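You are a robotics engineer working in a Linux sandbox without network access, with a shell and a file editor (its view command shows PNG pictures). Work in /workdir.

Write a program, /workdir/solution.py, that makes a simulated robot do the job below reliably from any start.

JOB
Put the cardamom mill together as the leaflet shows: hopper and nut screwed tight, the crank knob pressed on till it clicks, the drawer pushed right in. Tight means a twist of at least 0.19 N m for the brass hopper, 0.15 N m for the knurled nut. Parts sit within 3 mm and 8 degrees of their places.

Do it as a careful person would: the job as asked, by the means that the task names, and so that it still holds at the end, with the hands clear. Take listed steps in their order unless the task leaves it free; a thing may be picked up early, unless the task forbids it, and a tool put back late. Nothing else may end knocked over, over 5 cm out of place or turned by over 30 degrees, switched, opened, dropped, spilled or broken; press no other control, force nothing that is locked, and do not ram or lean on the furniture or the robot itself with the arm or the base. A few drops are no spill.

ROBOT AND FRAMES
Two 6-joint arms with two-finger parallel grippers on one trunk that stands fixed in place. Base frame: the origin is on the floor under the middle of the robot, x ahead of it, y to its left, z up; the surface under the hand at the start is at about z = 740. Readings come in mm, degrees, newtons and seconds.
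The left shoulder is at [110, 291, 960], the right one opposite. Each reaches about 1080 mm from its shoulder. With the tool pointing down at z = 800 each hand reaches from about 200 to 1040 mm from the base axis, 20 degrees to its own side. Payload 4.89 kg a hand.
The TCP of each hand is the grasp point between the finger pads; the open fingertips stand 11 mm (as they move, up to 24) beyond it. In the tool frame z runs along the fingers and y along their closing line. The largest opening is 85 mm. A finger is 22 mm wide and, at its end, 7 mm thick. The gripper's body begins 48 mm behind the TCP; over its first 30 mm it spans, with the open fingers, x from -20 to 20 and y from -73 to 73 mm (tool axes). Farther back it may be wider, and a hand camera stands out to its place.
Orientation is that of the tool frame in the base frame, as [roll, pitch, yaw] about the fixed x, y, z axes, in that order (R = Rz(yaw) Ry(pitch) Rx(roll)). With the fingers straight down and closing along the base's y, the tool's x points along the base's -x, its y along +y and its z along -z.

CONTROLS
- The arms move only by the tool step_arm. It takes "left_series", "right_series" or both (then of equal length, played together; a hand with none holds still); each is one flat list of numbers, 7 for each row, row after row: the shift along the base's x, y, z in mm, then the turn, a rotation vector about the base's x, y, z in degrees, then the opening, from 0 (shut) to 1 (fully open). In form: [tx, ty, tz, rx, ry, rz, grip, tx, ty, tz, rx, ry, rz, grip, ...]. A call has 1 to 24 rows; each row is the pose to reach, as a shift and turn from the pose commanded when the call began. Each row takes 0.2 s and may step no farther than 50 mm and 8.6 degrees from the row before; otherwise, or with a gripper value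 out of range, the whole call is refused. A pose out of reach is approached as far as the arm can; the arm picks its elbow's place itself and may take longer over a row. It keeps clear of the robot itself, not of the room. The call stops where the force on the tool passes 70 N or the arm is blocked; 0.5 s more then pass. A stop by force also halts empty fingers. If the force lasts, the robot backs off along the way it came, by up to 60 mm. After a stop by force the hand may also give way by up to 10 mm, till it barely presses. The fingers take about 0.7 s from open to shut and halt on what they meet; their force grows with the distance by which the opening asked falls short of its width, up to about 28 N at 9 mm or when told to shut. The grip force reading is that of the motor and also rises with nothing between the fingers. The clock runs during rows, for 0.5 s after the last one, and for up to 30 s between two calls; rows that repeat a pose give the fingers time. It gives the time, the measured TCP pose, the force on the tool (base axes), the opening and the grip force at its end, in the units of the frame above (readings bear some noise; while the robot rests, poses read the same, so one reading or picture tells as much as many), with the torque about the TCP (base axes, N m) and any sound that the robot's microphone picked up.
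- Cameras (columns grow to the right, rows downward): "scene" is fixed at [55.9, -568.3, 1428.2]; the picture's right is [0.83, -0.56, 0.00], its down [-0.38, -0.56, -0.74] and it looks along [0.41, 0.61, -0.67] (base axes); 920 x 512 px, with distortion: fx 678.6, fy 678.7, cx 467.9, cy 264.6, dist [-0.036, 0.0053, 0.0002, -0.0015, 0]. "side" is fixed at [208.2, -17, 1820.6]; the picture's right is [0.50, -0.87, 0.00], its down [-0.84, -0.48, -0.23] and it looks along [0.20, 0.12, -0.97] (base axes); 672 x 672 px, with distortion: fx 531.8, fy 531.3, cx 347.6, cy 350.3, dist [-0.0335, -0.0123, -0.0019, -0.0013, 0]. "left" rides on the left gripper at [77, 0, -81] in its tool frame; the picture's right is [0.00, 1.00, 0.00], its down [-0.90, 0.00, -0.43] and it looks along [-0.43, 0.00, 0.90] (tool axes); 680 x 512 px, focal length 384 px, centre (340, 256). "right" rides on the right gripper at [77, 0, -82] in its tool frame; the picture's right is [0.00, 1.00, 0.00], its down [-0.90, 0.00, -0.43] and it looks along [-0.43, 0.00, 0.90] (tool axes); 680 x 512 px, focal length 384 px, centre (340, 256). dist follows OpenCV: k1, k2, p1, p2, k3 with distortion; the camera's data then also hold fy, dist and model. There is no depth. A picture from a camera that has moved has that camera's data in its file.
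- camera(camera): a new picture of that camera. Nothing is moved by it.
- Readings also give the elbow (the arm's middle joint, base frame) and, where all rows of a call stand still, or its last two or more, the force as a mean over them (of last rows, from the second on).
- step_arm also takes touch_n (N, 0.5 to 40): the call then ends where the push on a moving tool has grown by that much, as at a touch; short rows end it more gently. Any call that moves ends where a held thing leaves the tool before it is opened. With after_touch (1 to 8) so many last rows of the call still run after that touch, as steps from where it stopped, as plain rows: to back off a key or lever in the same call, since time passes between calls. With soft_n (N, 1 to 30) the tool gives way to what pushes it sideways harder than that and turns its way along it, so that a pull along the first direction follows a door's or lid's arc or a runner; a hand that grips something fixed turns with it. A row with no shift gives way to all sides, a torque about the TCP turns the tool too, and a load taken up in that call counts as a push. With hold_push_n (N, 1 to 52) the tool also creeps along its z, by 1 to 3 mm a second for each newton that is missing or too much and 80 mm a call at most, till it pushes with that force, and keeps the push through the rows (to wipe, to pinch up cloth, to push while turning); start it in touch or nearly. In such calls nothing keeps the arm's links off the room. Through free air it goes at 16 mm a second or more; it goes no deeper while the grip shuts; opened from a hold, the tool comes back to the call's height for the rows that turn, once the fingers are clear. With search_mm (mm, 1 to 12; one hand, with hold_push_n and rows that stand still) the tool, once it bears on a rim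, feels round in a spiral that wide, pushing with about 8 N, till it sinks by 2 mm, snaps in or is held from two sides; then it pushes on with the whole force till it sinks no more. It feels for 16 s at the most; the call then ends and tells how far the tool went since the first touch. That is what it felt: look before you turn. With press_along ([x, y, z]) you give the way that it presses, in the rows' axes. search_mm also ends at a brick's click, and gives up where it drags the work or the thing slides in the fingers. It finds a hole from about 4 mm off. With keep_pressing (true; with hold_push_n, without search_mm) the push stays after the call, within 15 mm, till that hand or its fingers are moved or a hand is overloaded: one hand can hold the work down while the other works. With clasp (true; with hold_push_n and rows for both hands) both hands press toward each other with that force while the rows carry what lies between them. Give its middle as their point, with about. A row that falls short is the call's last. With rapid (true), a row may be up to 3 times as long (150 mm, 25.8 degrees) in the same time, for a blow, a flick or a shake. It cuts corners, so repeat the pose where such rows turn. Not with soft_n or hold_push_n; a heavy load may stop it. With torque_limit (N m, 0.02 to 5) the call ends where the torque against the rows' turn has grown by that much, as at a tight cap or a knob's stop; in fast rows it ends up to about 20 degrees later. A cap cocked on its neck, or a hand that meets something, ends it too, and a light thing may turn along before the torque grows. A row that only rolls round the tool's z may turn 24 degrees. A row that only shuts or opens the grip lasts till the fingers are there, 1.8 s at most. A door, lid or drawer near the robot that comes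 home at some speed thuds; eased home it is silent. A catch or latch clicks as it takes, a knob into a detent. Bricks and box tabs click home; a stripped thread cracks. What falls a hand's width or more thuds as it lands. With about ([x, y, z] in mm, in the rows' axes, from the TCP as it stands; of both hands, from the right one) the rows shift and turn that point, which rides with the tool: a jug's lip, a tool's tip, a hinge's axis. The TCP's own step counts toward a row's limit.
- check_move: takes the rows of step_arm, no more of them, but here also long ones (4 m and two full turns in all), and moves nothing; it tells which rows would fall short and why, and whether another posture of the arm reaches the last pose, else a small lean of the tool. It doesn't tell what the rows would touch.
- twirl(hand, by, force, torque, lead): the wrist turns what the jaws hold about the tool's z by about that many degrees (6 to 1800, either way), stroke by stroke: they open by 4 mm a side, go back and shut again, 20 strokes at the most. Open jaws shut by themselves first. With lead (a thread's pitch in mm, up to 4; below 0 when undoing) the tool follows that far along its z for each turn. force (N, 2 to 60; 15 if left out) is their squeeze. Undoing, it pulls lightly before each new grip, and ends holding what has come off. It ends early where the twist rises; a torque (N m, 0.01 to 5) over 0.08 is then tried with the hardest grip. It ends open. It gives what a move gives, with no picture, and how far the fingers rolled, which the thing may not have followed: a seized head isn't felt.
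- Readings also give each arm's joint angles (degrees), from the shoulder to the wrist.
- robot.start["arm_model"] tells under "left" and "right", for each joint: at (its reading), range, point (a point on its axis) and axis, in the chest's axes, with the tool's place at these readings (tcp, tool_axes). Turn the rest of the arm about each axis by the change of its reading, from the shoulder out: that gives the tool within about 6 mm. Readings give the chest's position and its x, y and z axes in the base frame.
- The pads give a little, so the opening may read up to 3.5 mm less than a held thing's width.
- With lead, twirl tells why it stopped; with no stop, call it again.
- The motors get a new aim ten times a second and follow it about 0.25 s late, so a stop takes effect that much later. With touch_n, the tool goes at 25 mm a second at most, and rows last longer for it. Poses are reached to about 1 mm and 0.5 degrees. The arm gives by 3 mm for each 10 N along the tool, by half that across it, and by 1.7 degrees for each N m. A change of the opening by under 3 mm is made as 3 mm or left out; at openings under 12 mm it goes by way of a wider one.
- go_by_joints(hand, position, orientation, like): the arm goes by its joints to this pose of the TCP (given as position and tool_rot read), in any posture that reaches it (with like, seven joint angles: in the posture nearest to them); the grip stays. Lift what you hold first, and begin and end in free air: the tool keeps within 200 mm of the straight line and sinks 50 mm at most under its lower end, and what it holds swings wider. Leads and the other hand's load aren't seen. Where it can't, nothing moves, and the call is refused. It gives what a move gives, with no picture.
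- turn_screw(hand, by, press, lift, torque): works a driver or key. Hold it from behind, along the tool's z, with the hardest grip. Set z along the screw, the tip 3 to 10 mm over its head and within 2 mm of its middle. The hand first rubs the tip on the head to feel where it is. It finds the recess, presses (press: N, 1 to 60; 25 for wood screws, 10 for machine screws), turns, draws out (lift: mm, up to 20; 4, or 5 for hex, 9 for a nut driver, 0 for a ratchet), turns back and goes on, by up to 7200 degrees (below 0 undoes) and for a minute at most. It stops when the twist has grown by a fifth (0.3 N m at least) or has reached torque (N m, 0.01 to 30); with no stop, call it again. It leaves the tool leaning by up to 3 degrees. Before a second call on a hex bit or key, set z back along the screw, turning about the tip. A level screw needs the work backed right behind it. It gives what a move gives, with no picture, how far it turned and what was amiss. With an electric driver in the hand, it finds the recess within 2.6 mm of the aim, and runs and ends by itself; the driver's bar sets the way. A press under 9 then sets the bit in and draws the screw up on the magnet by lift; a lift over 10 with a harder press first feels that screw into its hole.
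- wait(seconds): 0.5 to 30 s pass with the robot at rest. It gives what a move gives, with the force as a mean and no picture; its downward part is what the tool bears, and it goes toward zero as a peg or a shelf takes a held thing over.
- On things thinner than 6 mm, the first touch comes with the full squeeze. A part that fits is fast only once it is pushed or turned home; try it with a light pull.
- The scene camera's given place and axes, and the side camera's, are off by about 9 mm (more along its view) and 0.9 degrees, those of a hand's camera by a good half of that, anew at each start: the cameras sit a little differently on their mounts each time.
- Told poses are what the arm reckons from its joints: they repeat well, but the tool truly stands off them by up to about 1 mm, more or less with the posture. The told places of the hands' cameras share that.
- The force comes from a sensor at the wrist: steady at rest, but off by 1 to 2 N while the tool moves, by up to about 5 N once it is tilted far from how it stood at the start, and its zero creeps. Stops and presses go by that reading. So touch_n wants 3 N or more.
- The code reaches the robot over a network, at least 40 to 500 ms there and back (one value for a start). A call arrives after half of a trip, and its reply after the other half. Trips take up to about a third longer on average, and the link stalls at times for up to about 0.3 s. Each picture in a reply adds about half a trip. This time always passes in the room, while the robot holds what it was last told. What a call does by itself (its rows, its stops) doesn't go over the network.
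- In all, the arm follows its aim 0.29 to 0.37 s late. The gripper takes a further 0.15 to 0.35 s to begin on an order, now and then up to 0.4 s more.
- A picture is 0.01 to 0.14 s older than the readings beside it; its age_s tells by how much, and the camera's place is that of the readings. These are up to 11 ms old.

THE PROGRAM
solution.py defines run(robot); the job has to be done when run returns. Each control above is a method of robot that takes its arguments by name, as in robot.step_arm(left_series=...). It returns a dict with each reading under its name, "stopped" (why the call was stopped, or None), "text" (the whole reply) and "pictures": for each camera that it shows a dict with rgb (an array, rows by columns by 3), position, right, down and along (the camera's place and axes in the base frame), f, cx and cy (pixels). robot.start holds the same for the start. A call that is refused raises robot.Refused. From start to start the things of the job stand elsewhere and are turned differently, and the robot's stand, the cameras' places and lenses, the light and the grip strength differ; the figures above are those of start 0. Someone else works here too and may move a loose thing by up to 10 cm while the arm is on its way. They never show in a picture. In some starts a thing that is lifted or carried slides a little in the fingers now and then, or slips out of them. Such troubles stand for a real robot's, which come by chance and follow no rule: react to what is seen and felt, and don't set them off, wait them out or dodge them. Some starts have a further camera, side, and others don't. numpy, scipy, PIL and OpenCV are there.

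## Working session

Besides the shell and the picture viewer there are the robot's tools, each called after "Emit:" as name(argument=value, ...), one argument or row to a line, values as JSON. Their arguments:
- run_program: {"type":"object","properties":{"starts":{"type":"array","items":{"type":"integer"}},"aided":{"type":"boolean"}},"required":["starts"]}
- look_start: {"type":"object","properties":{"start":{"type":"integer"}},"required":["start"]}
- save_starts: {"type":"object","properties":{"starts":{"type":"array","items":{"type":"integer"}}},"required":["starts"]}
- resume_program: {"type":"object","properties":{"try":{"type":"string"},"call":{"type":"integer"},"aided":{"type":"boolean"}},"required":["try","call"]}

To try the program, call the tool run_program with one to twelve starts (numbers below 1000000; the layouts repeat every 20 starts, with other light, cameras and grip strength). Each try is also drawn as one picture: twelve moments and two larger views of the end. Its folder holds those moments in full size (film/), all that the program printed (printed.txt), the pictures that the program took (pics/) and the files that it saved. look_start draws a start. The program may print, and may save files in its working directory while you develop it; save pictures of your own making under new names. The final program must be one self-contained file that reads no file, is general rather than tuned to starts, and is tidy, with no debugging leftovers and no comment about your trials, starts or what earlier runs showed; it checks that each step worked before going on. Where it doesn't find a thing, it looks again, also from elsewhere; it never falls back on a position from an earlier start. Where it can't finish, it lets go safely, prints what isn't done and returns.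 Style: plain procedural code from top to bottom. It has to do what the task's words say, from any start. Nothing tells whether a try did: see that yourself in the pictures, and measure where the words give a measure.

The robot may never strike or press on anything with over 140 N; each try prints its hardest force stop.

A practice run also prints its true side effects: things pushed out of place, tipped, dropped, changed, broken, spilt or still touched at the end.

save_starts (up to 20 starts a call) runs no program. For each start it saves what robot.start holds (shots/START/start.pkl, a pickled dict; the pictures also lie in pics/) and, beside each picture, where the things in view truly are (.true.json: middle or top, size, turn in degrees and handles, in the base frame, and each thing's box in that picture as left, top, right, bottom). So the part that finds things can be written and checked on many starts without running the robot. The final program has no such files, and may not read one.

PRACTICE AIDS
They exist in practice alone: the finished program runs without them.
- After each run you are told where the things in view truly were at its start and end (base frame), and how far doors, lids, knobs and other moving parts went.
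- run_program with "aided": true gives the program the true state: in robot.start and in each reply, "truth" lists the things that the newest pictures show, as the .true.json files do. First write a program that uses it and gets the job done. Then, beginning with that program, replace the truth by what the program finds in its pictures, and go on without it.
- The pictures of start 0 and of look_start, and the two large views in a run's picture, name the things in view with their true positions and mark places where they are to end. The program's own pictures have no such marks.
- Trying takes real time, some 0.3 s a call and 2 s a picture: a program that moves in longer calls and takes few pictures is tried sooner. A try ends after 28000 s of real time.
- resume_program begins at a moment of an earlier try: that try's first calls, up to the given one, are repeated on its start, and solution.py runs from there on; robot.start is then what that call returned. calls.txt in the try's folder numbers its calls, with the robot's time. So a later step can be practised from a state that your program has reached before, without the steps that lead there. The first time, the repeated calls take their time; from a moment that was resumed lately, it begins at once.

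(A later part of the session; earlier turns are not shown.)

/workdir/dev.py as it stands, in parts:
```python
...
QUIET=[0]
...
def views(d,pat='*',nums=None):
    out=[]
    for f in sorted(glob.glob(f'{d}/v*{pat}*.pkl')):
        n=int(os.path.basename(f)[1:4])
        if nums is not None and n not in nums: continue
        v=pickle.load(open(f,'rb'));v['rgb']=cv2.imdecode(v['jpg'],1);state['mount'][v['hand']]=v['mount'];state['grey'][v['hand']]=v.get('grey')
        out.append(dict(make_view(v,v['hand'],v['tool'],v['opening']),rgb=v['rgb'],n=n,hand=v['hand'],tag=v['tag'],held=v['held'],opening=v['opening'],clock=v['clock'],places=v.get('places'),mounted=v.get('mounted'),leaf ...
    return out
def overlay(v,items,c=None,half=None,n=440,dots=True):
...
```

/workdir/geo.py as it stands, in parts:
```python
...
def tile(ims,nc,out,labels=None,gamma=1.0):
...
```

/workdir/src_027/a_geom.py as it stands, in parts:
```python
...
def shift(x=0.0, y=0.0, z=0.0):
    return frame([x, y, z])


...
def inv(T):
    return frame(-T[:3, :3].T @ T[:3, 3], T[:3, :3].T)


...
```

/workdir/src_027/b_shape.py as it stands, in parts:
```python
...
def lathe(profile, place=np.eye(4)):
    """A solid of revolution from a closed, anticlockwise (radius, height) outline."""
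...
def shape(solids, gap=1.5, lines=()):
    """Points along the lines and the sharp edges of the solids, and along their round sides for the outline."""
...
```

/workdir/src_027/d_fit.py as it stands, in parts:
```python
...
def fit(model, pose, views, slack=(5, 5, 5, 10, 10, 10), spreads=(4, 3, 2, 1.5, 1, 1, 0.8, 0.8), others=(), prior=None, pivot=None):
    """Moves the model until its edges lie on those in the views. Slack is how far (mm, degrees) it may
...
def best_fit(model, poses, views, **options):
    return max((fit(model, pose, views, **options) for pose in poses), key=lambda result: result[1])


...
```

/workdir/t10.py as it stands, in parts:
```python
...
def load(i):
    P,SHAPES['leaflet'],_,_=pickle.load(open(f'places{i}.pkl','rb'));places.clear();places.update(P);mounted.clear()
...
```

```bash
cd /workdir && cat src/f_cal.py src/g_find.py; ls; cat dev.py show.py
```

```text
# ---------------------------------------------------------------- how the hand cameras truly sit

NOMINAL_MOUNT = frame([76.8, 0, -81.25], rot(Y * -25.5) @ rot(Z * 90))
OPEN_FINGERS = shape([], 0.7, [line for s in (1, -1) for line in (
    [(-10.6, 42.6 * s, -22), (-10.6, 42.6 * s, 6)], [(-5.5, 42.6 * s, 10.85), (7.5, 42.6 * s, 10.85)],
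    [(11.55, 43.87 * s, -24), (11.55, 43.87 * s, 6)], [(11.55, 48.96 * s, -24), (11.55, 48.96 * s, 6)],
    [(11.55, 44.5 * s, -26.77), (11.55, 48.5 * s, -26.77)])])


def features(view):
    if "features" in view:
        return view["features"]
    grey = cv2.createCLAHE(2.0, (4, 4)).apply(cv2.cvtColor(view["picture"]["rgb"], cv2.COLOR_RGB2GRAY))
    finder = cv2.SIFT_create(1200, contrastThreshold=0.02, enable_precise_upscale=True)
    spots, looks = finder.detectAndCompute(grey, (view["fingers"] > 0).astype(np.uint8))
    pixels = np.array([spot.pt for spot in spots])
    rays = unit(np.c_[(pixels - view["centre"]) / view["f"], np.ones(len(pixels))])
    view["features"] = rays, np.sqrt(looks / looks.sum(1, keepdims=True))
    return view["features"]


def matched_rays(views):
    found, matches = [features(view) for view in views], []
    for i, (rays_a, looks_a) in enumerate(found):
        for j, (rays_b, looks_b) in enumerate(found[:i]):
            alike = looks_a @ looks_b.T
            mate, best, index = alike.argmax(1), alike.max(1), np.arange(len(alike))
            mutual = alike.argmax(0)[mate] == index
            alike[index, mate] = 0
            ok = mutual & (1 - best < 0.7 * (1 - alike.max(1)))
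            matches.append(np.c_[np.tile([i, j], (ok.sum(), 1)), rays_a[ok], rays_b[mate[ok]]])
    return np.vstack(matches)


def cross_rays(cameras, matches):
    """By how many pixels each pair of rays misses, and the point where they come closest."""
    first, second = cameras[matches[:, 0].astype(int)], cameras[matches[:, 1].astype(int)]
    a = np.einsum("nij,nj->ni", first[:, :3, :3], matches[:, 2:5])
    b = np.einsum("nij,nj->ni", second[:, :3, :3], matches[:, 5:])
    between, normal = second[:, :3, 3] - first[:, :3, 3], np.cross(a, b)
    size = norm(normal) + 1e-6
    far_a, far_b = ((np.cross(between, ray) * normal).sum(1) / size ** 2 for ray in (b, a))
    return 384 * (between * normal).sum(1) / size / np.hypot(far_a, far_b), first[:, :3, 3] + a * far_a[:, None], size


def adjust_mount(views, matches, mount, slack):
    """The camera's place on the hand that makes the rays of all views meet."""
    def nudge(x):
        return frame(x[:3], rot(x[3:6]))

    def cameras(x):
        return np.array([view["tool"] @ nudge(x[6 * k + 6:]) for k, view in enumerate(views)]) @ nudge(x) @ mount

    x = np.zeros(6 + 6 * len(views))
    stiffness = 1 / np.r_[[slack] * 3, [0.5] * 3, ([0.2] * 3 + [0.04] * 3) * len(views)] ** 2
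    miss, points, _ = cross_rays(cameras(x), matches)
    matches = matches[(abs(miss) < 30) & (points[:, 2] > 650) & (points[:, 2] < 1040)]
    for spread in (10, 5, 2.5, 1.2, 0.6, 0.5, 0.4):
        miss = cross_rays(cameras(x), matches)[0]
        J = np.array([cross_rays(cameras(x + 1e-4 * d), matches)[0] - miss for d in np.eye(len(x))]).T / 1e-4
        weight = 1 / (1 + (miss / spread) ** 2) ** 2 / (3 * spread ** 2)
        x -= np.linalg.solve(J.T @ (J * weight[:, None]) + np.diag(stiffness), J.T @ (weight * miss) + stiffness * x)
    return nudge(x) @ mount


def calibrate(hand, views):
    """Finds the camera's place from the room and from the open fingers, and the table's grey."""
    matches = matched_rays(views)
    mount = adjust_mount(views, matches, NOMINAL_MOUNT, 8)
    steady = dict(views[0], image=np.mean([view["image"] for view in views], 0), camera=mount, fingers=views[0]["fingers"] + 1e4)
    pose, score = best_fit(OPEN_FINGERS, [shift(x, 0, z) for x in (-2, 0, 2) for z in (-2, 0, 2)], [steady],
                           slack=(3, 3, 3, 0.12, 0.12, 0.12), prior=np.eye(4), pivot=mount[:3, 3])
    if score > 0.7:
        mount = adjust_mount(views, matches, inv(pose) @ mount, 0.1)
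    log('cal', hand, mount[:3, 3], 'fingers', pose[:3, 3], '%.2f' % score)  # DEV
    state["mount"][hand] = mount
    state["grey"][hand] = np.median([view["image"][:300:4, ::4] for view in views], axis=(0, 1, 2))
    for view in views:
        view.update(make_view(view["picture"], hand, view["tool"], 85))


def room_points(views):
    miss, points, angle = cross_rays(np.array([view["camera"] for view in views]), matched_rays(views))
    return points[(abs(miss) < 1.5) & (angle > 0.15)]
# ---------------------------------------------------------------- finding things

TABLE = 740.0
CELL = 2.0
CORNER, SIZE = np.array([100.0, -750.0]), (750, 500)
FURNITURE = ("draining board", "bamboo board", "cabinet")
ROUND = ("cone burr", "ring burr", "hopper", "bearing ring", "lid", "washer", "nut", "knob")
SPIN = {"shaft": 180, "cone burr": 60, "ring burr": 180, "bearing ring": 180}
# For each thing: its colour (see colour), and the angles about its y at which it can come to rest.
LOOKS = {
    "draining board": ((0.17, -0.28, 0.15), [0]),
    "bamboo board": ((0.16, -0.27, 0.06), [0]),
    "cabinet": ((0.35, -0.19, -0.54), [0]),
    "drawer": ((0.29, -0.35, -0.60), [0, 11, -11, 180]),
    "hopper": ((0.35, -1.05, -0.66), [0, 11, 21, 90, 180]),
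    "bearing ring": ((0.00, 0.06, -0.80), [0, 11, 21, 164, 180]),
    "lid": ((0.22, -0.27, -0.09), [0, 11, 21]),
    "ring burr": ((0.03, 0.01, 0.00), [0, 11, 21, 90]),
    "crank": ((0.87, 0.02, -0.78), [0, 10, -10, 170]),
    "knob": ((0.42, -0.29, -0.64), [0, 20, 68, 83, 100, 114, 180]),
    "nut": ((0.25, -0.99, -0.21), [0, 24, 90, 180]),
    "cone burr": ((0.04, -0.05, -0.85), [0, 26, 99, 180]),
    "washer": ((0.00, 0.06, 0.26), [0, 24]),
    "shaft": ((0.16, -0.22, -0.25), [90]),
}
# What tells a thing's front from its back, and the ways in which the rest of it looks the same.
MARKS = {
    "cabinet": (shape([], 2, [[(-25, 45, 12), (25, 45, 12)], *([(x, -45, 14), (x, -45, 46)] for x in (-29, 29)),
                              *([(x, -43, 12), (x, -25, 12)] for x in (-29, 29))]), [np.eye(4), turn(Z, 180)]),
    "drawer": (shape(SHAPES["drawer"]["solids"][2:], 1.2),
               [np.eye(4), turn(Z, 180), shift(0, 0, 35) @ turn(X, 180), shift(0, 0, 35) @ turn(Y, 180)]),
}
SOCKET = shift(-42.5, 110, 10)


def cells(points):
    """Column and row of the points in a map of the table."""
    return np.clip(np.round((points[..., :2] - CORNER) / CELL), 0, np.array(SIZE[::-1]) - 1).astype(np.int32)


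def all_but(*names):
    return {name: pose for name, pose in places.items() if name not in names}


def height_map(things):
    heights = np.full(SIZE, TABLE, np.float32)
    hulls = [apply(pose, hull) for name, pose in things.items() for hull in SHAPES[name]["hulls"]]
    for hull in sorted(hulls, key=lambda hull: hull[:, 2].max()):
        cv2.fillConvexPoly(heights, cv2.convexHull(cells(hull)), float(hull[:, 2].max()))
    return heights


def above(heights, points):
    """How far the points lie above the map."""
    index = cells(points)
    return points[..., 2] - heights[index[..., 1], index[..., 0]]


def edge_layers(views):
    """A function that gives, for a height, how clearly all views show an edge of each of 8 directions at each cell."""
    level, fields = TABLE + 25, []
    grid = np.dstack([*np.meshgrid(*(CORNER[k] + np.arange(SIZE[1 - k] * 2) * CELL / 2 for k in (0, 1))), np.full((SIZE[0] * 2, SIZE[1] * 2), level)])
    for view in views:
        eye, pixels = view["camera"][:3, 3], project(view, grid).astype(np.float32)
        free = cv2.erode((view["fingers"] > 0).astype(np.uint8), np.ones((9, 9)), borderValue=0)
        seen = cv2.remap(free, pixels, None, cv2.INTER_NEAREST) * np.clip(1.2 - norm(grid[..., :2] - eye[:2]) / (eye[2] - level), 0, 0.6)
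        flat = np.sqrt(cv2.remap(view["image"], pixels, None, cv2.INTER_LINEAR) + 6)
        gx, gy = cv2.Sobel(flat, -1, 1, 0) / 8, cv2.Sobel(flat, -1, 0, 1) / 8
        tensor = cv2.GaussianBlur(np.dstack([(gx * gx - gy * gy).sum(2), 2 * (gx * gy).sum(2), (gx * gx + gy * gy).sum(2)]), (0, 0), 0.9)
        field = np.dstack([tensor[..., :2] / (tensor[..., 2:] + 0.04) * seen[..., None], seen]).astype(np.float32)
        fields.append((eye, field[::2, ::2].copy()))
    angles = np.arange(8) * np.pi / 4

    @functools.cache
    def layer(height):
        total = 0
        for eye, field in fields:
            scale = (eye[2] - height) / (eye[2] - level)
            warp = np.c_[np.eye(2) * scale, (eye[:2] - CORNER) / CELL * (1 - scale)]
            total = total + cv2.warpAffine(field, warp, SIZE[::-1])
        mean = total[..., :2] / (total[..., 2:] + 0.3) * 100
        return np.ascontiguousarray((mean @ [np.cos(angles), np.sin(angles)]).transpose(2, 0, 1), np.int8)
    return layer


def candidates(name, rest, layer, feet, count):
    """The poses at which the edges of a thing, resting so and seen from above, match best."""
    model, R = SHAPES[name], rot(Y * rest)
    base = frame(R=R) @ frame(-model["middle"])
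    base[2, 3] -= apply(base, model["corners"])[:, 2].min()
    points, tangents = outline_points(model, apply(inv(base), Z * 5000))
    points, tangents = apply(base, points), tangents @ R.T
    top = ~hidden(model, base, points, Z * 5000) & (abs(tangents[:, 2]) < 0.8)
    chosen = np.random.default_rng(0).permutation(np.flatnonzero(top))[:70]
    points, normals = points[chosen], np.arctan2(tangents[chosen, 1], tangents[chosen, 0]) + np.pi / 2
    swept = min(model["reach"], 100) * (abs(np.sin(np.radians(rest))) if name in ROUND else 1)
    rim = int(norm(points[:, :2]).max() / CELL) + 1 if name not in FURNITURE else 90
    rows, columns = SIZE[0] - 2 * rim, SIZE[1] - 2 * rim
    best, which, poses = np.full((rows, columns), -9999, np.int16), np.zeros((rows, columns), np.int16), []
    for yaw in np.linspace(0, 360, int(swept * 1.7) + 1, endpoint=False):
        offsets = np.round(points @ rot(Z * yaw)[:2].T / CELL).astype(int) + rim
        directions = np.round((normals + np.radians(yaw)) * 8 / np.pi).astype(int) % 8
        for foot in feet:
            total = np.zeros((rows, columns), np.int16)
            for (i, j), direction, height in zip(offsets, directions, np.round((points[:, 2] + foot) / 3) * 3):
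                total += layer(height)[direction, j:j + rows, i:i + columns]
            which[total > best] = len(poses)
            np.maximum(best, total, out=best)
            poses.append(shift(0, 0, foot) @ turn(Z, yaw) @ base)
    found = []
    for _ in range(count):
        j, i = np.unravel_index(best.argmax(), best.shape)
        found.append(shift(*(CORNER + CELL * np.array([i + rim, j + rim]))) @ poses[which[j, i]])
        best[max(0, j - 4):j + 5, max(0, i - 4):i + 5] = -9999
    return found


def seeing(views, pose, model, most=6):
    """The views that show the thing best."""
    points = apply(pose, model["inside"][:20])
    worth = [in_sight(view, points).mean() / norm(view["camera"][:3, 3] - points[0]) for view in views]
    return [views[k] for k in np.argsort(worth)[::-1][:most] if worth[k] > 0]


def colour(name, pose, views):
    """The thing's redness, blueness and brightness, as logarithms of its ratio to the table's grey."""
    points, shades = apply(pose, SHAPES[name]["inside"]), []
    for view in views:
        shown = points[in_sight(view, points)]
        if len(shown) > 20:
            r, g, b = np.log(np.maximum(sample(view["image"], project(view, shown)[None])[0], 0) + 4).T - np.log(view["grey"] + 4)[:, None]
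            shades.append(np.median([r - g, b - g, g], axis=1))
    return np.median(shades, axis=0) if shades else np.full(3, 9.0)


def unlikeness(name, pose, views):
    return norm((colour(name, pose, views) - LOOKS[name][0]) / [0.12, 0.2, 0.35])


def neighbours(name, pose):
    """The other things, held ones too, that are near enough to hide some of this one."""
    things = {**places, **{part: tool(hand) @ held for hand, (part, held) in state["held"].items()}}
    if name == "cabinet":
        things.update({part: pose @ at for part, at in mounted.items()})
    return [(SHAPES[other], at) for other, at in things.items()
            if other not in (name, "leaflet", *FURNITURE[:2]) and norm((at - pose)[:2, 3]) < 100]


def scan(name, poses, views, **options):
    """Tries many poses briefly, then fits the likeliest ones well."""
    tries = sorted((fit(SHAPES[name], pose, views[:3], spreads=(2.5, 1.5, 1), **options) for pose in poses), key=lambda result: -result[1])
    return best_fit(SHAPES[name], [pose for pose, _ in tries[:3]], views, spreads=(2, 1.5, 1, 1, 0.8, 0.8), **options)


def fit_turns(name, pose, views, **options):
    """Fits a thing at all the turns at which it looks much the same."""
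    if name not in MARKS:
        return scan(name, [pose @ turn(Z, angle) for angle in range(0, SPIN.get(name, 1), 12)], views, **options)
    marks, flips = MARKS[name]
    results = [fit(SHAPES[name], pose @ flip, views, **options) for flip in flips]
    merits = [score + fit(marks, at, views, (0.4, 0.4, 0.4, 0.1, 0.1, 0.1), (1, 0.8), [(SHAPES[name], at)])[1] - tilt(at) / 2000
              for at, score in results]
    log('flips', name, np.array(merits))  # DEV
    return results[np.argmax(merits)]


def search(name, views, layer, feet):
    """Looks for the thing all over the table; gives its pose, or None."""
    model, heights, found = SHAPES[name], height_map(all_but(name)), []
    slack = (5, 5, 1, 0.1, 0.1, 5) if name in FURNITURE else (4, 4, 3, 10, 10, 10)
    poses = [pose for rest in LOOKS[name][1] for pose in candidates(name, rest, layer, feet, 6)]
    if name == "shaft" and "draining board" in places:
        poses += [places["draining board"] @ SOCKET @ turn(axis, angle) for axis in (X, Y) for angle in (-3, 0, 3)]
    for pose in poses:
        near = seeing(views, pose, model)
        unlike = unlikeness(name, pose, near)
        if unlike < 3.5 and np.mean(above(heights, apply(pose, model["inside"])) > -2) > 0.6:
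            pose, score = fit(model, pose, near, slack)
            edges = np.mean([len(visible_edges(model, pose, view)[0]) for view in near]) / len(model["corners"])
            afloat = max(0, above(heights, apply(pose, model["corners"])).min() - 4)
            found.append(((score - 0.2) * edges ** 0.35 * np.exp(-(unlike / 4) ** 2 - afloat / 10), pose))
    if not found:
        return None
    pose = max(found, key=lambda entry: entry[0])[1]
    pose, score = fit_turns(name, pose, seeing(views, pose, model, 12 if name in MARKS else 6), slack=slack, others=neighbours(name, pose))
    log('search', name, ps(pose), '%.2f' % score, np.sort([f[0] for f in found])[::-1][:5], colour(name, pose, seeing(views, pose, model)))  # DEV
    if name in FURNITURE:
        pose = frame([*pose[:2, 3], TABLE], rot(Z * heading(pose[:3, 0])))
    return pose if score > 0.38 else None


def find_leaflet(points):
    """Takes the sloping plane that holds most of the high points for the leaflet, and notes the room it may fill."""
    points = points[above(height_map(places), points) > 25]
    if len(points) < 10:
        return
    a, b, c = points[np.random.default_rng(0).integers(len(points), size=(3, 2000))]
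    normals = unit(np.cross(b - a, c - a))
    on = (abs(normals @ points.T - (normals * a).sum(1)[:, None]) < 4) & (abs(abs(normals[:, 2:]) - 0.45) < 0.15)
    points = points[on[on.sum(1).argmax()]]
    if len(points) < 10:
        return
    middle = points.mean(0)
    normal = np.linalg.svd(points - middle, full_matrices=False)[2][2]
    back = -unit(normal * [1, 1, 0]) * np.sign(normal[2])
    slope, along = abs(normal[2]) / norm(normal[:2]), np.cross(back, Z)
    left, right = np.sort((points - middle) @ along)[[1, -2]]
    places["leaflet"] = frame(middle - (back * slope + Z) * (middle[2] - TABLE), np.c_[along, back, Z])
    ends = min(left, right - 425), max(right, left + 425)
    SHAPES["leaflet"] = dict(hulls=[np.array([(x, y, z + 10) for x in ends for y in (z * slope - 3, 200)]) for z in range(0, 270, 10)])
    log('leaflet', len(points), ps(places["leaflet"]), slope, ends)  # DEV
build.py
cal.py
cal20.pkl
cal20b.pkl
chk.py
ck_cone.pkl
ck_crank.pkl
ck_crank_down.pkl
ck_drawer.pkl
ck_drawer2.pkl
ck_fork.pkl
ck_hopper_on.pkl
ck_knob.pkl
ck_lid.pkl
ck_nut.pkl
ck_nut_on.pkl
ck_ring.pkl
ck_shaft.pkl
dev.py
devhooks.py
dims.py
ed.py
geo.py
lib0.py
m0.py
mont.py
mount0.pkl
o0.txt
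o1.txt
o2.txt
pics
places0.pkl
places1.pkl
places10.pkl
places11.pkl
places12.pkl
places13.pkl
places14.pkl
places15.pkl
places16.pkl
places17.pkl
places18.pkl
places19.pkl
places2.pkl
places3.pkl
places4.pkl
places5.pkl
places6.pkl
places7.pkl
places8.pkl
places9.pkl
runs
shots
show.py
solution.py
src
src_027
src_old
start0
sumlog.py
t1.py
t10.py
t2.py
t3.py
t4.py
t5.py
t6.py
t7.py
t8.py
t9.py
tru.py
v
x0.py
x1.py
x10.py
x11.py
x12.py
x13.py
x2.py
x3.py
x4.py
x5.py
x6.py
x7.py
x8.py
x9.py
y1.py
import glob,pickle,os,time,json,functools,itertools
import numpy as np, cv2
from scipy.spatial.transform import Rotation
from scipy.ndimage import maximum_filter1d
from geo import tile
from tru import truth
np.set_printoptions(precision=2,suppress=True,linewidth=200)
for f in sorted(glob.glob('/workdir/src/*.py')): exec(compile(open(f).read(),f,'exec'))
NAMES={'cabinet':'mill cabinet','shaft':'mill shaft','cone burr':'cone burr','ring burr':'ring burr','hopper':'brass hopper','bearing ring':'bearing ring','lid':'hopper lid','crank':'crank arm','washer':'thick washer','nut':'knurled nut','knob':'crank knob','drawer':'mill drawer','draining board':'draining board','bamboo board':'bamboo board'}
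QUIET=[0]
state.update(held={},grey={},fast=set(),doubt=False,breadth=600,barred=[],heard='',hand='right',surveys=0,mount=dict.fromkeys(HANDS,NOMINAL_MOUNT))
def stage(t): pass
def log(*a):
    if not QUIET[0]: print(*a)
def ps(T): return f"{T[:3,3]} yaw {heading(T[:3,0]):.1f} tilt {T[:2,2]*57.3}"
def views(d,pat='*',nums=None):
    out=[]
    for f in sorted(glob.glob(f'{d}/v*{pat}*.pkl')):
        n=int(os.path.basename(f)[1:4])
        if nums is not None and n not in nums: continue
        v=pickle.load(open(f,'rb'));v['rgb']=cv2.imdecode(v['jpg'],1);state['mount'][v['hand']]=v['mount'];state['grey'][v['hand']]=v.get('grey')
        out.append(dict(make_view(v,v['hand'],v['tool'],v['opening']),rgb=v['rgb'],n=n,hand=v['hand'],tag=v['tag'],held=v['held'],opening=v['opening'],clock=v['clock'],places=v.get('places'),mounted=v.get('mounted'),leaflet=v.get('leaflet')))
    return out
def overlay(v,items,c=None,half=None,n=440,dots=True):
    m,T=items[0]
    if c is None: c=apply(T,m['middle'])
    if half is None: half=m['reach']*1.05
    C=v['camera'];a=unit(c-C[:3,3]);r=unit(np.cross(C[:3,1],a))*-1;d=np.cross(a,r)
    g=np.linspace(-half,half,n);P=c+g[None,:,None]*r+g[:,None,None]*d
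    uv=project(v,P).astype(np.float32)
    im=cv2.remap(v['rgb'],uv[...,0],uv[...,1],cv2.INTER_CUBIC)
    im=(255*(im/255.)**0.75).astype(np.uint8)
    if dots:
      for k,(m,T) in enumerate(items):
        p,t=visible_edges(m,T,v,[x for j,x in enumerate(items) if j!=k]);w=apply(T,p)-C[:3,3]
        w=w*(norm(c-C[:3,3])/(w@a))[:,None]
        for x,y in zip((w@r+half)/(2*half)*(n-1),(w@d+half)/(2*half)*(n-1)):
            cv2.circle(im,(int(round(x*8)),int(round(y*8))),8,[(0,255,0),(255,0,255),(0,255,255),(255,255,0)][k%4],-1,cv2.LINE_AA,3)
    return im
"""usage: show.py dir name nums... : overlay of places[name] (or held) in those views -> /tmp/o.png"""
import sys
from dev import *
d,name=sys.argv[1:3];nums=[int(x) for x in sys.argv[3:]]
ims=[]
for v in views(d,nums=nums):
    if name=='full': ims.append(v['rgb']);continue
    P=dict(v['places']);P.update({n:v['tool']@h for hand,(n,h) in v['held'].items() if hand==v['hand']})
    items=[(SHAPES[name],P[name])]
    ims+= [overlay(v,items,half=max(45,SHAPES[name]['reach']*1.2),dots=k) for k in (0,1)]
tile(ims,4 if name!='full' else 2,'/tmp/o.png')
```

```bash
cd /workdir && ls runs | tail -20; ls runs/028* | head; python3 sumlog.py runs/028*/* 2>/dev/null | head -150 || true
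```

```text
024_start110
024_start111
025_start112
025_start113
025_start114
025_start115
025_start116
025_start117
025_start118
025_start119
026_start0
027_start20
027_start22
027_start23
028_start43
028_start44
028_start48
028_start53
028_start58
028_start59
runs/028_start43:
calls.txt
film
film.png
log.txt
pics
printed.txt
solution.py
v001_right_survey.pkl
v002_right_survey.pkl
```

```bash
cd /workdir && python3 sumlog.py runs/028_start48 runs/028_start58 runs/028_start59; df -h /workdir | tail -1; du -sh runs
```

```text
##### runs/028_start48 [966 v91 c264] inspe

  <survey 0> 
  55 v12 cabinet: {shift cabinet by [ 0. 20.  0.] yaw -12.0 tilt [-0.  0.]} 
  119 v15 cabinet: 
  133 v17 shaft: c.73 L c.65 h.66/.67 z55.9 far0.5(.67) 
  170 v23 cone: c.62 R c.62 h.56/.56 z102.6 far0.6(.66) 
  219 v29 ring: c.73 L c.76 h.63/.63 z107.0 far0.8(.66) 
  264 v35 hopper: c.72 L c.67 h.48/.59 z86.5 far1.0(.72) 
  367 v41 bearing: {check right hand would fall short: row 15, 16, 17, 18 (row 15: the arm would meet the other arm; short by 43.0 mm and 0.0 degrees;} 
   !!! 374 v41 bearing ring the right arm can't get there 
  374 v41 bearing: {check right hand would fall short: row 19 (row 19: the arm would meet the other arm; short by 35.0 mm and 0.0 degrees; no clear po} 
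   !!! 374 v41 bearing ring the right arm can't get there 
  374 v41 bearing: {check right hand would fall short: row 17, 18 (row 17: the arm would meet the other arm; short by 6.0 mm and 0.0 degrees; no clear} 
   !!! 374 v41 bearing ring the right arm can't get there 
  374 v41 bearing: {check right hand would fall short: row 15, 16, 17, 18 (row 15: the arm would meet the other arm; short by 47.0 mm and 0.0 degrees;} 
   !!! 374 v41 bearing ring the right arm can't get there 
  374 v41 bearing: c.64 R c.64 h.60/.60 z128.5 far0.9(.62) 
  420 v47 lid: c.82 L c.82 h.73/.75 z143.4 far1.2(.81) 
  464 v53 crank: c.70 R c.74 h.57/.61 z160.4 far1.7(.68) 
  505 v59 washer: c.71 R c.69 h.71/.72 z175.2 far1.8(.63) 
  539 v65 nut: c.66 R c.68 h.58/.60 z181.9 {twirl it turns too hard, or the strokes slip, at about 0.23 N m []} far0.3(.59) {step_arm stopped in row 3 (right hand): the torque grew by the amount asked; the commanded pose is now the measured one []} far0.4(.62) 
  812 v76 knob: c.84 L c.79 h.75/.78 z167.9 {step_arm None ['heard: snap']} far-0.6(.72) 
  876 v82 crank: off-101.7 [-44.78 100.6 ] off0.3 [ 0.09 -0.46] 
  900 v85 drawer: c.69 L c.74 h.73/.73 y-85.36 y-84.15 y-52.28 far0.5(.58)
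##### runs/028_start58 [1203 v105 c321] ins

  <survey 0> 
  61 v12 cabinet: 
  110 v14 shaft: c.63 R c.68 h.71/.74 z56.0 far0.3(.73) 
  150 v20 cone: c.68 R(stage) c.68 
  193 v23 cone: c.63 R c.66 h.58/.61 z102.0 far0.4(.61) 
  242 v29 ring: c.76 R c.73 h.60/.61 z84.7 z84.9 z85.8 z86.0 z85.9 z85.7 z85.0 z86.2 z86.7 z86.3 z85.9 z85.9 z86.0 z86.2 z86.1 far10.3(.76) 
   !!! 348 v35 ring burr the ring burr isn't on its seat 
  354 v35 ring: c.72 R c.73 h.77/.78 z80.1 far0.0(.69) 
  413 v41 hopper: c.66 L c.66 h.48/.48 z82.7 far0.4(.60) 
  524 v47 bearing: c.65 L c.67 h.64/.64 z128.4 far0.6(.68) 
  571 v53 lid: c.75 L c.72 h.71/.72 z142.7 far0.9(.77) 
  618 v59 crank: c.66 R c.73 h.71/.74 z161.0 far1.0(.66) 
  664 v65 washer: c.72 R c.62 h.76/.77 z175.1 far0.6(.76) 
  705 v71 nut: c.63 R c.66 h.63/.64 z182.1 far0.2(.62) 
  942 v78 knob: c.80 R(stage) c.80 
  982 v81 knob: c.80 R c.77 h.76/.86 z167.5 {step_arm None ['heard: snap']} far-0.9(.72) 
  1046 v87 crank: off-178.6 [ 11.05 142.89] off0.6 [-0.87 -2.33] off0.6 [-0.86 -2.54] off0.4 [-0.68 -2.81] 
  1139 v99 drawer: c.69 R c.71 h.74/.74 y-52. far-0.7(.66)
##### runs/028_start59 [998 v101 c275] insp

  <survey 0> 
  54 v12 cabinet: 
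  104 v14 shaft: c.65 R c.69 h.71/.71 z55.8 far0.1(.59) 
  144 v20 cone: c.53 R c.57 h.56/.59 z101.6 far0.9(.55) 
  188 v26 ring: c.67 L c.71 h.62/.63 z77.9 far0.6(.73) 
  239 v32 hopper: c.66 L c.67 h.42/.56 z85.2 far0.7(.66) 
  352 v38 bearing: c.62 L c.70 h.68/.68 z132.0 z132.5 z133.2 z132.3 z132.1 z132.3 z128.6 far0.9(.66) 
  412 v44 lid: c.82 L c.84 h.74/.75 z143.1 far1.6(.79) 
  451 v50 crank: c.62 R c.77 h.73/.74 z160.7 far1.0(.59) 
  493 v56 washer: c.71 R c.68 h.54/.56 z174.6 far1.2(.57) 
  529 v62 nut: c.64 R c.62 h.64/.65 z181.2 far1.5(.55) 
  747 v69 knob: c.67 R c.69 h.83/.86 z167.0 {step_arm None ['heard: snap']} far-0.3(.74) 
  810 v75 crank: off-78.4 [-66.1 61.48] off-0.6 [2.17 1.13] off-0.4 [1.09 0.69] 
  855 v80 drawer: c.56 R c.64 {step_arm stopped in row 9 (right hand): the held thing left the tool; the commanded pose is now the measured one []} 
   !!! 877 v83 drawer the drawer slipped out 
  <survey 882> 
  930 v95 drawer: c.60 R c.64 h.71/.71 y-52.11 far-0.1(.52)
/dev/vda        252G  3.7G   78G   5% /
1.9G	runs
```

```bash
cd /workdir && cp -r src src_028 && grep -n "peck\|twirl" runs/028_start58/log.txt | head -60; grep -n "twirl" runs/028_start48/log.txt | cut -c1-260; cat tru.py; python3 - <<'E'
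import json,glob
f=glob.glob('/workdir/shots/0/pics/*side*.true.json')[0]
for t in json.load(open(f)) if isinstance(json.load(open(f)),list) else json.load(open(f)).get('things',[]): print(t)
E
```

```text
33:[141 v18 c31] peck shaft [0. 0. 0.] z 56.0 goal 56.0 F [0.1 0.5 0. ]
54:[234 v27 c59] peck cone burr [0. 0. 0.] z 102.0 goal 102.0 F [-0.3  0.1 -0.3]
68:[283 v33 c74] peck ring burr [0. 0. 0.] z 84.7 goal 80.1 F [0.7 0.2 0.2]
69:[287 v33 c76] peck ring burr [0. 0. 0.] z 84.9 goal 80.1 F [ 0.  -0.3 -0.2]
70:[290 v33 c78] peck ring burr [0. 0. 5.] z 85.8 goal 80.1 F [-0.3 -0.4 -0.1]
71:[294 v33 c80] peck ring burr [ 0.  0. -5.] z 86.0 goal 80.1 F [ 0.1 -0.3  0.7]
72:[297 v33 c82] peck ring burr [1. 0. 0.] z 85.9 goal 80.1 F [ 0.  -0.1  1.1]
73:[301 v33 c84] peck ring burr [-1.  0.  0.] z 85.7 goal 80.1 F [ 0.6 -0.4  0.5]
74:[304 v33 c86] peck ring burr [0. 1. 0.] z 85.0 goal 80.1 F [-0.1 -1.   0.2]
75:[308 v33 c88] peck ring burr [ 0. -1.  0.] z 86.2 goal 80.1 F [ 0.3 -0.2  0.7]
76:[312 v33 c90] peck ring burr [ 0.  0. 10.] z 86.7 goal 80.1 F [ 0.2 -0.7  0.4]
77:[315 v33 c92] peck ring burr [  0.   0. -10.] z 86.3 goal 80.1 F [ 0.2 -0.5  0.7]
78:[320 v33 c94] peck ring burr [ 0.  0. 16.] z 85.9 goal 80.1 F [ 0.  -0.6  1. ]
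79:[324 v33 c96] peck ring burr [  0.   0. -16.] z 85.9 goal 80.1 F [0.  0.6 0.9]
80:[328 v33 c98] peck ring burr [ 0.  0. 23.] z 86.0 goal 80.1 F [ 0.4 -0.4  1.4]
81:[333 v33 c100] peck ring burr [  0.   0. -23.] z 86.2 goal 80.1 F [-0.2  0.1  0.1]
82:[338 v33 c102] peck ring burr [ 0.  0. 30.] z 86.1 goal 80.1 F [ 0.  -0.6  1.5]
97:[405 v39 c120] peck ring burr [0. 0. 0.] z 80.1 goal 79.5 F [ 0.7 -1.1  2.9]
111:[458 v45 c136] peck hopper [0. 0. 0.] z 82.7 goal 86.0 F [ 0.  -0.3 -2.7]
113:[516 v45 c138]    call twirl the twist at the wrist rose to the torque asked for []
114:[516 v45 c138] twirl [ -1.31  -0.05 143.07] [ -0.12  -0.66 -35.36] the twist at the wrist rose to the torque asked for ['fingers rolled: 533.0', 'strokes: 5']
128:[563 v51 c153] peck bearing ring [0. 0. 0.] z 128.4 goal 127.8 F [ 0.7 -0.7  0.7]
142:[609 v57 c167] peck lid [0. 0. 0.] z 142.7 goal 141.8 F [ 0.6 -0.7  0.7]
156:[655 v63 c182] peck crank [0. 0. 0.] z 161.0 goal 159.6 F [-0.6  0.5  0.7]
171:[696 v69 c196] peck washer [0. 0. 0.] z 175.1 goal 174.9 F [-0.2  0.5  1.1]
184:[736 v75 c210] peck nut [0. 0. 0.] z 182.1 goal 181.8 F [-0.5  0.4  1. ]
188:[812 v76 c219] twirl [ -1.2    1.18 207.88] [ -0.46  -0.66 -93.23] None ['chest axes: [[1.0, 0.0, 0.0], [0.0, 1.0, 0.0], [0.0, 0.0, 1.0]]', 'fingers rolled: 720.0']
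189:[866 v76 c220] twirl [ -1.14   0.28 206.18] [ -0.94  -0.11 -93.56] None ['chest axes: [[1.0, 0.0, 0.0], [0.0, 1.0, 0.0], [0.0, 0.0, 1.0]]', 'fingers rolled: 720.0']
190:[924 v76 c221]    call twirl the twist at the wrist rose to the torque asked for []
191:[924 v76 c221] twirl [ -3.15  -1.15 205.78] [-1.06 -0.6  -9.09] the twist at the wrist rose to the torque asked for ['fingers rolled: 601.0', 'strokes: 6']
212:[1017 v85 c251] peck knob [0. 0. 0.] z 167.5 goal 168.5 F [-0.5  1.1  0.4]
86:[360 v39 c92]    call twirl the twist at the wrist rose to the torque asked for []
87:[360 v39 c92] twirl [ -0.15   0.57 144.5 ] [  0.34  -0.12 -52.79] the twist at the wrist rose to the torque asked for ['fingers rolled: 536.0', 'strokes: 5']
173:[637 v70 c173] twirl [ -0.63   1.11 207.23] [ -0.83  -0.2  -92.36] None ['chest axes: [[1.0, 0.0, 0.0], [0.0, 1.0, 0.0], [0.0, 0.0, 1.0]]', 'fingers rolled: 720.0']
174:[689 v70 c174] twirl [ -0.86   1.11 206.33] [ -1.28  -0.25 -92.73] None ['chest axes: [[1.0, 0.0, 0.0], [0.0, 1.0, 0.0], [0.0, 0.0, 1.0]]', 'fingers rolled: 720.0']
175:[741 v70 c175]    call twirl it turns too hard, or the strokes slip, at about 0.23 N m []
176:[741 v70 c175] twirl [ -2.51   1.98 204.73] [  -1.1    -0.19 -143.21] it turns too hard, or the strokes slip, at about 0.23 N m ['fingers rolled: 560.0', 'strokes: 5']
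188:[796 v74 c192]    call twirl the twist at the wrist rose to the torque asked for []
189:[796 v74 c192] twirl [ -2.29   2.81 202.94] [-0.05 -0.31 26.03] the twist at the wrist rose to the torque asked for ['fingers rolled: 1.0', 'strokes: 2']
import json,glob
def truth(i):
    d={}
    for f in sorted(glob.glob(f'/workdir/shots/{i}/pics/*.true.json')):
        for t in json.load(open(f))['things']: d[t['name']]=t
    return d
if __name__=='__main__':
    T=[truth(i) for i in range(20)]
    names=[]
    for t in T:
        for n in t:
            if n not in names: names.append(n)
    for n in names:
        print(n)
        print('  '+' | '.join(f"{i}:"+(' '.join(str(int(x)) for x in t[n]['centre'])+f" y{int(t[n]['yaw'])}"+(f" t{t[n]['tilt']}" if t[n]['tilt'] else '')+f" f{int(t[n]['foot_top_z'][0])}" if n in t else '-') for i,t in enumerate(T)))
        print('  sizes',set(tuple(t[n]['size']) for t in T if n in t))
{'name': 'mill cabinet', 'centre': [482.0, 92.0, 783.0], 'size': [130.0, 150.0, 86.0], 'yaw': -84.0, 'tilt': 0, 'foot_top_z': [740.0, 826.0], 'box': [322, 284, 407, 372]}
{'name': 'mill shaft', 'centre': [515.0, -83.0, 815.0], 'size': [10.0, 12.0, 130.0], 'yaw': -90.0, 'tilt': 0, 'foot_top_z': [750.0, 879.0], 'box': [446, 338, 462, 355]}
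{'name': 'cone burr', 'centre': [578.0, -221.0, 753.0], 'size': [27.0, 25.0, 26.0], 'yaw': -50.0, 'tilt': 0, 'foot_top_z': [740.0, 766.0], 'box': [513, 354, 528, 368]}
{'name': 'ring burr', 'centre': [544.0, 286.0, 761.0], 'size': [48.0, 39.0, 22.0], 'yaw': -132.0, 'tilt': 0, 'foot_top_z': [750.0, 772.0], 'box': [290, 245, 309, 270]}
{'name': 'bearing ring', 'centre': [438.0, 275.0, 757.0], 'size': [57.0, 57.0, 14.0], 'yaw': -95.0, 'tilt': 0, 'foot_top_z': [750.0, 764.0], 'box': [264, 288, 292, 315]}
{'name': 'hopper lid', 'centre': [304.0, 429.0, 755.0], 'size': [57.0, 57.0, 10.0], 'yaw': -54.0, 'tilt': 0, 'foot_top_z': [750.0, 760.0], 'box': [167, 307, 195, 335]}
{'name': 'crank arm', 'centre': [368.0, -220.0, 760.0], 'size': [88.0, 20.0, 24.0], 'yaw': 47.0, 'tilt': 12, 'foot_top_z': [740.0, 780.0], 'box': [463, 428, 487, 474]}
{'name': 'thick washer', 'centre': [365.0, -83.0, 760.0], 'size': [22.0, 22.0, 4.0], 'yaw': -90.0, 'tilt': 0, 'foot_top_z': [758.0, 762.0], 'box': [407, 412, 419, 423]}
{'name': 'mill drawer', 'centre': [268.0, 311.0, 767.0], 'size': [56.0, 98.0, 35.0], 'yaw': 116.0, 'tilt': 0, 'foot_top_z': [750.0, 785.0], 'box': [199, 337, 236, 388]}
{'name': 'brass hopper', 'centre': [508.0, 477.0, 769.0], 'size': [58.0, 58.0, 58.0], 'yaw': -60.0, 'tilt': 0, 'foot_top_z': [740.0, 798.0], 'box': [197, 209, 231, 246]}
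{'name': 'knurled nut', 'centre': [429.0, -100.0, 757.0], 'size': [26.0, 26.0, 15.0], 'yaw': 13.0, 'tilt': 0, 'foot_top_z': [750.0, 765.0], 'box': [429, 387, 443, 401]}
{'name': 'crank knob', 'centre': [440.0, -167.0, 767.0], 'size': [28.0, 28.0, 34.0], 'yaw': 90.0, 'tilt': 0, 'foot_top_z': [750.0, 784.0], 'box': [461, 398, 477, 412]}
{'name': 'leaflet', 'centre': [721.0, 98.0, 873.0], 'size': [420.0, 193.0, 265.0], 'yaw': -83.0, 'tilt': 0, 'foot_top_z': [740.0, 1005.0], 'box': [310, 101, 535, 305]}
{'name': 'draining board', 'centre': [405.0, -125.0, 753.0], 'size': [170.0, 300.0, 27.0], 'yaw': -90.0, 'tilt': 0, 'foot_top_z': [740.0, 767.0], 'box': [367, 329, 510, 500]}
{'name': 'bamboo board', 'centre': [405.0, 335.0, 745.0], 'size': [190.0, 300.0, 10.0], 'yaw': -90.0, 'tilt': 0, 'foot_top_z': [740.0, 750.0], 'box': [169, 226, 321, 386]}
```

```bash
cd /workdir && cat > t11.py <<'E'
"""profile optimiser: t11.py knob|hopper"""
import sys
from dev import *
QUIET[0]=1
name=sys.argv[1]
S=[]
for d in sorted(glob.glob('runs/028_*')+glob.glob('runs/027_start2[02]')):
    tag=name.replace(' ','_')
    vs=views(d,tag+'_pick')
    put=views(d,tag+'_put')
    if len(vs)>=3 and name in vs[-1]['places']:
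        S.append((vs[-3:],vs[-1]['places'][name],[]))
    if put:
        v=put[0];n,h=v['held'][v['hand']]
        S.append(([v],v['tool']@h,[]))
print(len(S))
if name=='knob':
    p0=np.array([11.2,19,14,24.3,29.7,12.8,32,10,34])
    mk=lambda p: shape([lathe([(3.5,0),(p[0],0),(p[0],p[1]),(p[2],p[3]),(p[2],p[4]),(p[5],p[6]),(p[7],p[8]),(0,p[8]),(0,20),(3.5,20)])],1.2)
else:
    p0=np.array([24.5,28.9,20,28.4,22,58,25.4,26.2,16.5])
    mk=lambda p: shape([lathe([(p[0],0),(p[1],0),(p[1],p[2]),(p[3],p[4]),(p[3],p[5]),(p[6],p[5]),(p[6],p[7]),(p[8],p[7]),(p[8],22),(p[0],22)])],2)
m=mk(p0)
for k,(vs,pose,_) in enumerate(S):
    if len(vs)==1:
        own=vs;cands=[pose@shift(0,0,z) for z in(-2,0,2)]
        pose=best_fit(m,cands,vs,slack=(2,2,2,3,3,3))[0]
    else: pose=fit(m,pose,vs,(4,4,3,10,10,10),(2,1.5,1,0.8))[0]
    S[k]=(vs,pose,_)
def ev(p,upd=False):
    m=mk(p);sc=[]
    for k,(vs,pose,_) in enumerate(S):
        q,s=fit(m,pose,vs,(1,1,1,2,2,2),(1.5,1,0.8));sc.append(s)
        if upd:S[k]=(vs,q,_)
    return np.mean(sc),np.array(sc)
best,sc=ev(p0,True);print(best,sc)
for step in (0.8,0.5,0.3,0.3):
    for i in range(len(p0)):
        for sg in (1,-1):
            p=p0.copy();p[i]+=sg*step*(0.5 if (name,i) in(('knob',0),('knob',2),('hopper',1),('hopper',3)) else 1)
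            s=ev(p)[0]
            if s>best+0.001: p0,best=p,s;break
    best,sc=ev(p0,True);print(step,p0,best,sc,flush=True)
E
export OMP_NUM_THREADS=1 OPENBLAS_NUM_THREADS=1; (python3 t11.py knob > /tmp/k.txt 2>&1 &) ; time python3 t11.py hopper; sleep 5; cat /tmp/k.txt
```

```text
16
0.5891592631442681 [0.68 0.47 0.66 0.51 0.72 0.59 0.62 0.46 0.7  0.59 0.62 0.48 0.65 0.48 0.66 0.55]
0.8 [25.3 29.3 20.  28.4 22.  58.  25.4 26.2 16.5] 0.6288533677190694 [0.66 0.55 0.65 0.59 0.73 0.65 0.63 0.54 0.69 0.66 0.61 0.56 0.63 0.58 0.69 0.65]
0.5 [25.3 29.3 20.  28.4 22.  57.5 25.4 26.2 16. ] 0.6407407347430112 [0.67 0.57 0.66 0.61 0.73 0.67 0.63 0.53 0.7  0.67 0.61 0.57 0.65 0.6  0.71 0.66]
0.3 [25.3  29.15 20.   28.4  22.   57.2  25.4  25.9  16.  ] 0.6532814555781217 [0.69 0.58 0.67 0.63 0.74 0.68 0.64 0.56 0.71 0.69 0.63 0.58 0.66 0.61 0.71 0.68]
0.3 [25.3  29.15 20.   28.4  22.   56.9  25.4  25.9  16.  ] 0.654632982997871 [0.69 0.57 0.68 0.64 0.74 0.68 0.64 0.54 0.71 0.69 0.63 0.58 0.67 0.61 0.71 0.68]
16
0.7747217463041274 [0.67 0.76 0.8  0.8  0.69 0.77 0.74 0.81 0.81 0.77 0.76 0.86 0.78 0.86 0.66 0.84]
0.8 [11.2 19.  13.6 24.3 29.7 12.8 32.  10.  34. ] 0.7834981312480421 [0.76 0.74 0.81 0.77 0.8  0.58 0.81 0.79 0.84 0.76 0.79 0.86 0.83 0.85 0.7  0.85]
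0.5 [11.2 19.5 13.6 24.3 29.7 12.8 32.   9.5 34. ] 0.7898469994275429 [0.76 0.78 0.8  0.8  0.78 0.62 0.8  0.81 0.85 0.74 0.81 0.85 0.82 0.87 0.7  0.84]
0.3 [11.2  19.2  13.75 24.6  29.7  12.5  32.    9.5  33.7 ] 0.8043798829597615 [0.76 0.79 0.85 0.78 0.77 0.74 0.81 0.8  0.85 0.79 0.8  0.83 0.85 0.87 0.71 0.87]
0.3 [11.2  18.9  13.75 24.9  29.7  12.5  32.    9.5  33.7 ] 0.8105368221688551 [0.78 0.78 0.86 0.79 0.81 0.75 0.82 0.78 0.85 0.8  0.8  0.83 0.87 0.87 0.71 0.88]
real	0m16.465s
user	0m16.110s
sys	0m0.183s
```

```bash
cd /workdir && cat > t12.py <<'E'
from dev import *
QUIET[0]=1
p=[25.3,29.15,20,28.4,22,57.3,25.4,25.9,16]
m=shape([lathe([(p[0],0),(p[1],0),(p[1],p[2]),(p[3],p[4]),(p[3],p[5]),(p[6],p[5]),(p[6],p[7]),(p[8],p[7]),(p[8],22),(p[0],22)])],2)
ims=[]
for d in ['runs/028_start58','runs/028_start43']:
    v=views(d,'hopper_put')[0];n,h=v['held'][v['hand']];pose,s=fit(m,v['tool']@h,[v],(2,2,2,3,3,3));print(s,(inv(v['tool']@h)@pose)[:3,3])
    ims+=[overlay(v,[(m,pose)],dots=k,n=500) for k in (0,1)]
    vs=views(d,'hopper_pick');pose,s=fit(m,vs[-1]['places']['hopper'],vs);print(s)
    ims+=[overlay(vs[0],[(m,pose)],dots=k,n=500) for k in (1,)]
tile(ims,3,'/tmp/o.png')
E
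python3 t12.py
```

```text
0.6027236024805501 [0.04 0.14 1.26]
0.6740329549518316
0.6793295286278416 [-0.04 -0.62  1.13]
0.7378590425694487
```

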